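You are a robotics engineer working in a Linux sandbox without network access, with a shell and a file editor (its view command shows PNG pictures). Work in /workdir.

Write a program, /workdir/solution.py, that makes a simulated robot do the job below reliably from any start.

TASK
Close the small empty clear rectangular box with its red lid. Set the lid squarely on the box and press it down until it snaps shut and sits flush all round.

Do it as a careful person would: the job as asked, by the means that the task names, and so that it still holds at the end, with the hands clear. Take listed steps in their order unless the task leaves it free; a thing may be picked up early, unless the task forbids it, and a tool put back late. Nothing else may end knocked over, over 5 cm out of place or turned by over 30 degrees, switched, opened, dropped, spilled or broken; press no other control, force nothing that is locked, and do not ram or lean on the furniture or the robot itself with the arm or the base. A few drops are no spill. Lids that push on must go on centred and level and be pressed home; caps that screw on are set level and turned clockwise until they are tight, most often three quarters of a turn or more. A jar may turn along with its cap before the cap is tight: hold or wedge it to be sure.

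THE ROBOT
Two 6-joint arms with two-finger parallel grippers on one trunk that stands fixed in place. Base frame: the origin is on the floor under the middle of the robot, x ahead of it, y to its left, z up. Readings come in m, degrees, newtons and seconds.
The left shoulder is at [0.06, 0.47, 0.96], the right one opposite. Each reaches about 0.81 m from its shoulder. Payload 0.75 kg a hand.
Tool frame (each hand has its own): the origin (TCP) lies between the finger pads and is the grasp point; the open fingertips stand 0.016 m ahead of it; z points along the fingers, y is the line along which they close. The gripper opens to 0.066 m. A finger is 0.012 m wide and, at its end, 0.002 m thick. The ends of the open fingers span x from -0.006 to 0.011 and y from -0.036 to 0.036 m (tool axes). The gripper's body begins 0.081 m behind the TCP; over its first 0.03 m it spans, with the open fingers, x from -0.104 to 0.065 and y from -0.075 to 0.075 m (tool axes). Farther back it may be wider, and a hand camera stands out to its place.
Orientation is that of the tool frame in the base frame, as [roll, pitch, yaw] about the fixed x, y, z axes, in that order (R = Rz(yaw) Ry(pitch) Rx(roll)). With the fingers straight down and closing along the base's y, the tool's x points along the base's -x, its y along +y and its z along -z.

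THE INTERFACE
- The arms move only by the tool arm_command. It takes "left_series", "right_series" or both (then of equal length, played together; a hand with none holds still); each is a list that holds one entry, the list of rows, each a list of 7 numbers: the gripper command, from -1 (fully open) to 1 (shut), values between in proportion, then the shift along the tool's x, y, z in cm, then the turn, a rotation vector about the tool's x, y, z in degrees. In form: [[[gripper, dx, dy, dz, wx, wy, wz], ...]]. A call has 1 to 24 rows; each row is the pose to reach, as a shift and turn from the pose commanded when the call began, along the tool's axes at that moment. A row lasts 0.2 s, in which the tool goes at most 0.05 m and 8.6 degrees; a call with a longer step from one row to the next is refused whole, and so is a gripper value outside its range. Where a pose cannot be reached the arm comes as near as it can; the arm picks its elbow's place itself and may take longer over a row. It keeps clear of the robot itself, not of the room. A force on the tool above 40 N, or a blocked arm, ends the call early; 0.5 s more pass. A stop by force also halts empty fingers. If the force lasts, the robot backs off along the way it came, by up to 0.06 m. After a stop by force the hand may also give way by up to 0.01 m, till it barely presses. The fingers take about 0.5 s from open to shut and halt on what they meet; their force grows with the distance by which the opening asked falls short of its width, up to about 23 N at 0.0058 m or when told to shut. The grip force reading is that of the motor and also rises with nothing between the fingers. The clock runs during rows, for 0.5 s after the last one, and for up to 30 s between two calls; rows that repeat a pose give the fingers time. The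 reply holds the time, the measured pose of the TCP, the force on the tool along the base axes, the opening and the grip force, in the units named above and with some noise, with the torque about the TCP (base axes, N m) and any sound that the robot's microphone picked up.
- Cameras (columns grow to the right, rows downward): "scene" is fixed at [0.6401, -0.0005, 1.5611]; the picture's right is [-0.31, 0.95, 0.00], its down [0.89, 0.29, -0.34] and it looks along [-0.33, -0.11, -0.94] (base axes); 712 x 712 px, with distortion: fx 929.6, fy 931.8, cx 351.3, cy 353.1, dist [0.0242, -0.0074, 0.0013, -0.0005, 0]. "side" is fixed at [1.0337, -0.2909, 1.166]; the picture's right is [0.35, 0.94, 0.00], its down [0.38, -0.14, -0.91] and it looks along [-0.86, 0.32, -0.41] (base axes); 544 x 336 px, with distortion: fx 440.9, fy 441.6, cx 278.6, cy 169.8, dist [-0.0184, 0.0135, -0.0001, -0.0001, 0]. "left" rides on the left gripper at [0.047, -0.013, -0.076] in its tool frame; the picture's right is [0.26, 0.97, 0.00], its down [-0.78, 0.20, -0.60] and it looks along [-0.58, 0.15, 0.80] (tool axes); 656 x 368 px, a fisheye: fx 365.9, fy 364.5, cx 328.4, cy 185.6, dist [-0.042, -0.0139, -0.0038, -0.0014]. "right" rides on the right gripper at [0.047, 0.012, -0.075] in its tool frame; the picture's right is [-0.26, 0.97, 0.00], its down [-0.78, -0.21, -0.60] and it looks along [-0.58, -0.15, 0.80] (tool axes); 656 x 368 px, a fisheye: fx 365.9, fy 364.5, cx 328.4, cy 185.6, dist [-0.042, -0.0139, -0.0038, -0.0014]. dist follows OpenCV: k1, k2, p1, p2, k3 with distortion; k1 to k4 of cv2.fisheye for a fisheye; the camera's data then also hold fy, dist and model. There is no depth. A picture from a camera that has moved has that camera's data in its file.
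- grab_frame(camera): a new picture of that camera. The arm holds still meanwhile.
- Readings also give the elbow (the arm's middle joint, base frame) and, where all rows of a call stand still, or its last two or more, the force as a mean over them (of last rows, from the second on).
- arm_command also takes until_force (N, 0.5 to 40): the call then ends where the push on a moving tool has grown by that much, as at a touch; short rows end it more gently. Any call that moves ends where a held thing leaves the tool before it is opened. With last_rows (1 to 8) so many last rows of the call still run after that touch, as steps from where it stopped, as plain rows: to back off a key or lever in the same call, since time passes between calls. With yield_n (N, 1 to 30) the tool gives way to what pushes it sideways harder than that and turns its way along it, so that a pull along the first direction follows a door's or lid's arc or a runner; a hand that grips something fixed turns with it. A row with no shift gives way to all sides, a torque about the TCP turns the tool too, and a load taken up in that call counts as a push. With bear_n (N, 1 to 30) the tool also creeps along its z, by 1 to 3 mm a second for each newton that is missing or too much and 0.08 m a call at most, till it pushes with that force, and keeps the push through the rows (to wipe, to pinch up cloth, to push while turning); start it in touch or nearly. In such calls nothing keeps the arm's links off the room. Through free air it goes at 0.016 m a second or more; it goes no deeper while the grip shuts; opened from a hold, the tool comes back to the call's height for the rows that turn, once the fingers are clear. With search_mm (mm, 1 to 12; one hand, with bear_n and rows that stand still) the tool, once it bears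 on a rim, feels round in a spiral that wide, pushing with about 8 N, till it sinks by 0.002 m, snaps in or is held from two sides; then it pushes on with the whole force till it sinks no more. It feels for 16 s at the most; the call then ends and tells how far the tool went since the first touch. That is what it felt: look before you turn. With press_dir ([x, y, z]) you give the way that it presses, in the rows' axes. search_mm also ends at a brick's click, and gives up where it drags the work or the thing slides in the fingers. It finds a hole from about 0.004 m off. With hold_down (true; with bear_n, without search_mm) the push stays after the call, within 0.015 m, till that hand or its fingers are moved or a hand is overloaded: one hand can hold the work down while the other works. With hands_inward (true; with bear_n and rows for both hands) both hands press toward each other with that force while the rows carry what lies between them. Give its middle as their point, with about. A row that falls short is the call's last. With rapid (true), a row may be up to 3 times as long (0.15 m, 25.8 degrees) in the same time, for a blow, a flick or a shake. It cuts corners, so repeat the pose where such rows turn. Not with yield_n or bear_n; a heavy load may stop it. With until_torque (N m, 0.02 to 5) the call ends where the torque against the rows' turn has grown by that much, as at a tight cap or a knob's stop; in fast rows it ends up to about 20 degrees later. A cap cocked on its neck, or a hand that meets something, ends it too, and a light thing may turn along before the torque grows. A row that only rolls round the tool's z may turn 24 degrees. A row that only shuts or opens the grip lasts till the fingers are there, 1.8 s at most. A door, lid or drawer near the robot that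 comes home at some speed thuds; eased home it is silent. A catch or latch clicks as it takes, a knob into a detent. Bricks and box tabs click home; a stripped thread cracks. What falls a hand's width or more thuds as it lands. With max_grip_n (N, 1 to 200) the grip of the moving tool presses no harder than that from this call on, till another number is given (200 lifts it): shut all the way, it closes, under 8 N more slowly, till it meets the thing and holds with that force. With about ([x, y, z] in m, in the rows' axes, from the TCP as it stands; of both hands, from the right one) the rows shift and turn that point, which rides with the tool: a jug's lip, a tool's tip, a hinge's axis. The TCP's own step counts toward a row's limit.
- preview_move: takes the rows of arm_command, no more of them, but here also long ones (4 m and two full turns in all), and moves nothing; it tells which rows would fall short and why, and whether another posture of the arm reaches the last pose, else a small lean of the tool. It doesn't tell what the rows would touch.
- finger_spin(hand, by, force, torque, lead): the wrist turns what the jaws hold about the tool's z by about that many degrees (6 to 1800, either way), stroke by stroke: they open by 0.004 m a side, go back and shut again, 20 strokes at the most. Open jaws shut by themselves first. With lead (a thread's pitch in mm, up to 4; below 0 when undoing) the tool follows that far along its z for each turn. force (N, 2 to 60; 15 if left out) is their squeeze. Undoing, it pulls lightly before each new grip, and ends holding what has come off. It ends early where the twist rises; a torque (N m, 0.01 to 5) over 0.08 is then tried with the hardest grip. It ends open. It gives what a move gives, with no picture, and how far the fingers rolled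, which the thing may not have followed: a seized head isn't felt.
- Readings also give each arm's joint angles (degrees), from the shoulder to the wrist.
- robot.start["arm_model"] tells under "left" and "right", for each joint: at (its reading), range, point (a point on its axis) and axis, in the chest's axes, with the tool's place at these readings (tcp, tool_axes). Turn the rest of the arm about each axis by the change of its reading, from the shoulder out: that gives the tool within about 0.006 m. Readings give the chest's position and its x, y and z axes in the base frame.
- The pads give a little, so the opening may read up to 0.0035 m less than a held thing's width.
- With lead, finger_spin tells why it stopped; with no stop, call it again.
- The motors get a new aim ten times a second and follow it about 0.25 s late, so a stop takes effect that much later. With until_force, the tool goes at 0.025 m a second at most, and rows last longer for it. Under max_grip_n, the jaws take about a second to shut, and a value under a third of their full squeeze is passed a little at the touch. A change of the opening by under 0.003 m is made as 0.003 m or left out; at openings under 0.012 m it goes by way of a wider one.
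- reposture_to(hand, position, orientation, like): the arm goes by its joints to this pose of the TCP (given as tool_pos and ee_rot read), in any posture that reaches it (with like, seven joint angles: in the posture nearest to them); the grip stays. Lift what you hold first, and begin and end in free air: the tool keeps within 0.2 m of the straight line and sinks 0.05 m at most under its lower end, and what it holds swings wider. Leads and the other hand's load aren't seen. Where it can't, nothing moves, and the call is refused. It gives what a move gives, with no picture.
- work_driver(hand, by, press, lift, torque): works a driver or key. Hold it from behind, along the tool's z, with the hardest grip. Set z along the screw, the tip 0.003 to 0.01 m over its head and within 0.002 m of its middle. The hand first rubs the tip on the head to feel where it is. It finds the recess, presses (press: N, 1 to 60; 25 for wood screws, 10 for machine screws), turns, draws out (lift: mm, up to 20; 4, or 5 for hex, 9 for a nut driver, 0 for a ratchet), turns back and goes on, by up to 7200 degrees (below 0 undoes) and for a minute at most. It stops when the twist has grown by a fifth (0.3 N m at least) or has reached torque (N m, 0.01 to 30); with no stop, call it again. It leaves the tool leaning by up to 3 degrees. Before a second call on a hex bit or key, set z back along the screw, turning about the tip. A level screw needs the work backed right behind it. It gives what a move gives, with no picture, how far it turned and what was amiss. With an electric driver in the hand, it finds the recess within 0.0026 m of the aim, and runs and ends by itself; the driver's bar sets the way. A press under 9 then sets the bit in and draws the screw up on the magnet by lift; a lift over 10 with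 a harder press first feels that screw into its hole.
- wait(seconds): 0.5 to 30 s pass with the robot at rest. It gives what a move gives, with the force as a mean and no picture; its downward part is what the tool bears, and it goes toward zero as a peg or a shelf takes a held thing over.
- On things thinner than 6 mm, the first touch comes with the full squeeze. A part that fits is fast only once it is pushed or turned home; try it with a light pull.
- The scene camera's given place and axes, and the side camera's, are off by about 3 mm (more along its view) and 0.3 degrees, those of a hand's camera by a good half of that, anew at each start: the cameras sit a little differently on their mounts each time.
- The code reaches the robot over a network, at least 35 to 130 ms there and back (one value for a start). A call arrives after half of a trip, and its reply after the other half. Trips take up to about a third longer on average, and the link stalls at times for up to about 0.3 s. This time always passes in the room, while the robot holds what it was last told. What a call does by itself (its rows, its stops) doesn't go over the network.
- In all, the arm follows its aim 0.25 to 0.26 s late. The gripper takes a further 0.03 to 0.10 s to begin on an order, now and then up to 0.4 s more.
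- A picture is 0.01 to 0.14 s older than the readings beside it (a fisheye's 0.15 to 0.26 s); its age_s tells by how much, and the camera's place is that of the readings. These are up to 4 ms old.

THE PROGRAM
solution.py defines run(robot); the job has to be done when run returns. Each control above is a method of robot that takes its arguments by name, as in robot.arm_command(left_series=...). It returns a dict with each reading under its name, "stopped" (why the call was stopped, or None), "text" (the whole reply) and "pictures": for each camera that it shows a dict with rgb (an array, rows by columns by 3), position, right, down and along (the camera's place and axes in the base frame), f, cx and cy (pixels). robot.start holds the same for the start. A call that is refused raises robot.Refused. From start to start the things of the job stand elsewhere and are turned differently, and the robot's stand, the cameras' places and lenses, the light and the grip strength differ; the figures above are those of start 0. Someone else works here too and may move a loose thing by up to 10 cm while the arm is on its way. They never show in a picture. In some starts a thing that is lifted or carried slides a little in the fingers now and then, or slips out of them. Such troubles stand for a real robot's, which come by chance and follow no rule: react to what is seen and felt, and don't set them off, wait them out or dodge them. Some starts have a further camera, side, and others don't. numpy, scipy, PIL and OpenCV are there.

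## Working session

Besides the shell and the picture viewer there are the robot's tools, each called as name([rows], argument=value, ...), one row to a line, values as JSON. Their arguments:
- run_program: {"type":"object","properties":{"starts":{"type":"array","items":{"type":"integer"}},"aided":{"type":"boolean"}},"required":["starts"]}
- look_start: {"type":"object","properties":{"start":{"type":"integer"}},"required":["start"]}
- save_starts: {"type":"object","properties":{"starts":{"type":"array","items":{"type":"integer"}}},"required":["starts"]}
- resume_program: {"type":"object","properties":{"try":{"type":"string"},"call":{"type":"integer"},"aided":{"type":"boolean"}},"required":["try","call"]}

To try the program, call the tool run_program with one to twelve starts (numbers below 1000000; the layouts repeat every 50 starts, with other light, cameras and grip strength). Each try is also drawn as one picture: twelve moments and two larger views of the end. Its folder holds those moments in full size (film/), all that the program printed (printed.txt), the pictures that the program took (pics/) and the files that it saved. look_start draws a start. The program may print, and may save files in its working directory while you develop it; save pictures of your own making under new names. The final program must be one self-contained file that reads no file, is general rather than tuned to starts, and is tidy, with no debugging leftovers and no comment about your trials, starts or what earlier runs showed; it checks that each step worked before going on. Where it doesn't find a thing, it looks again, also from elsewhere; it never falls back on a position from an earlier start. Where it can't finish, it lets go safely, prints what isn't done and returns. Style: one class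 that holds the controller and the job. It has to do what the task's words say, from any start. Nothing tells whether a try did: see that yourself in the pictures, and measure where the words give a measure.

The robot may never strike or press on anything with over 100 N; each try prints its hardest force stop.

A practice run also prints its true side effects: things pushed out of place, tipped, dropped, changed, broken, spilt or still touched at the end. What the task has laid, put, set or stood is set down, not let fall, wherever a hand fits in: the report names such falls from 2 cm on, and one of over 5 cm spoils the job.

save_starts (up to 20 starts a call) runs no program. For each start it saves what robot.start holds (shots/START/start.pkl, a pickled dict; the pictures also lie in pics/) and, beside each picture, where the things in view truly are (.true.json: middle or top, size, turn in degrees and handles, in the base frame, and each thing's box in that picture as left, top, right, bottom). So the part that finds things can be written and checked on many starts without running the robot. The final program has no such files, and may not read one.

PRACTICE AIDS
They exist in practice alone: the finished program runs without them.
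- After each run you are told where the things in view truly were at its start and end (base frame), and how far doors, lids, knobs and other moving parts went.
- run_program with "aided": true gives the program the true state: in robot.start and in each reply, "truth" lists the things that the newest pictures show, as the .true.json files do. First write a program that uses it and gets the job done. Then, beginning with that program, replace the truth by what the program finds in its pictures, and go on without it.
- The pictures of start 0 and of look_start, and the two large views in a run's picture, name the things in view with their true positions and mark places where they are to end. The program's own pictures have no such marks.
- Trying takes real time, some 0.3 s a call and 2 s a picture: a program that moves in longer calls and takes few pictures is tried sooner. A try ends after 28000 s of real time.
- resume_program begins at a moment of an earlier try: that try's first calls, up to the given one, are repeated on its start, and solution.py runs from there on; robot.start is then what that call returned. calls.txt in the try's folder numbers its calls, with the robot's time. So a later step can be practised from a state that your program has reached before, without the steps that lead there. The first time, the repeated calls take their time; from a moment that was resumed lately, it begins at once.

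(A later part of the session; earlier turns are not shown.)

View /workdir/runs/111_start1359/film.png

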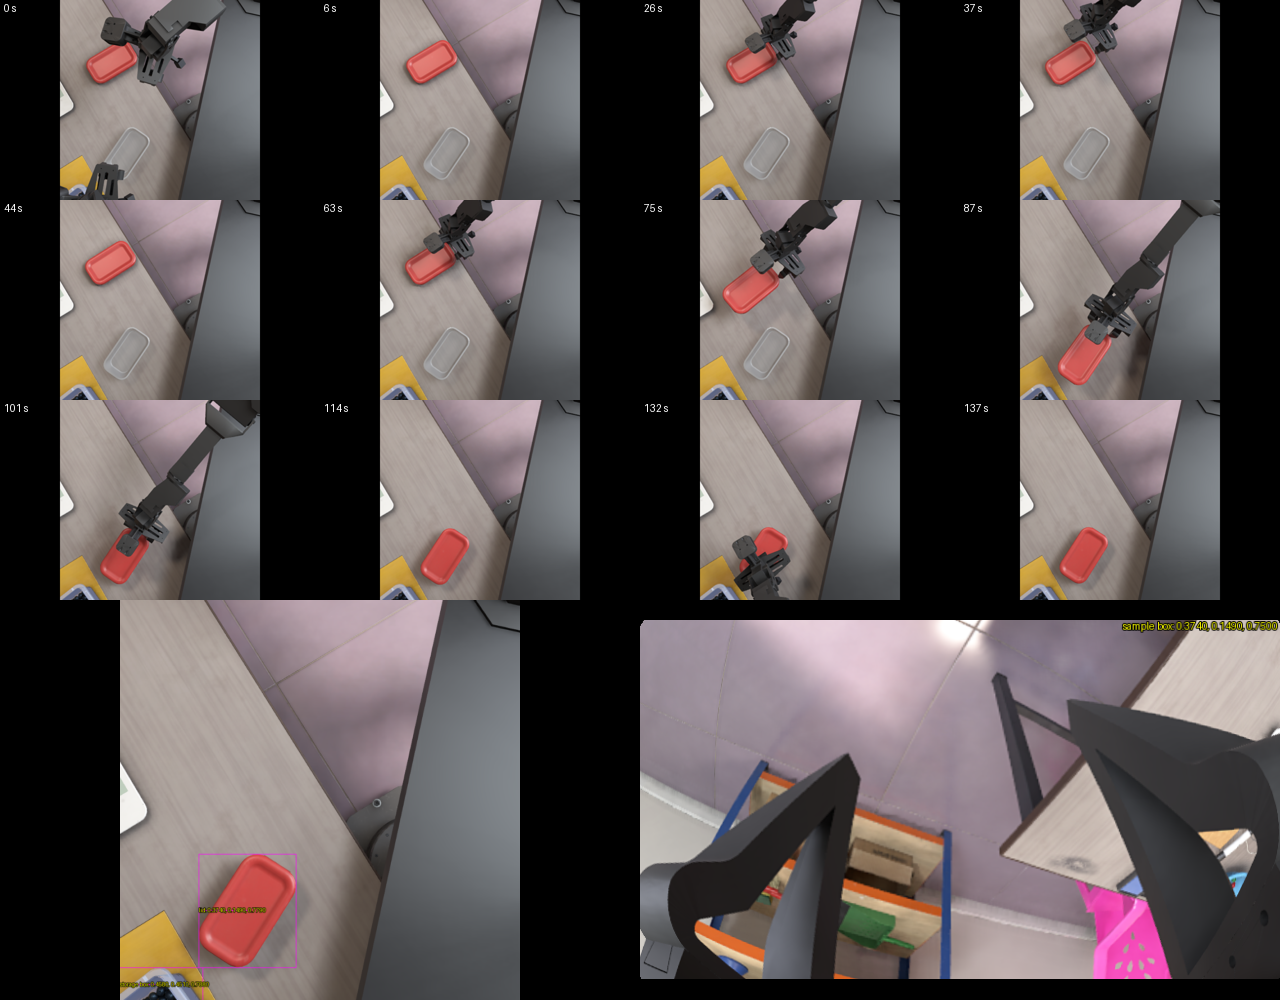

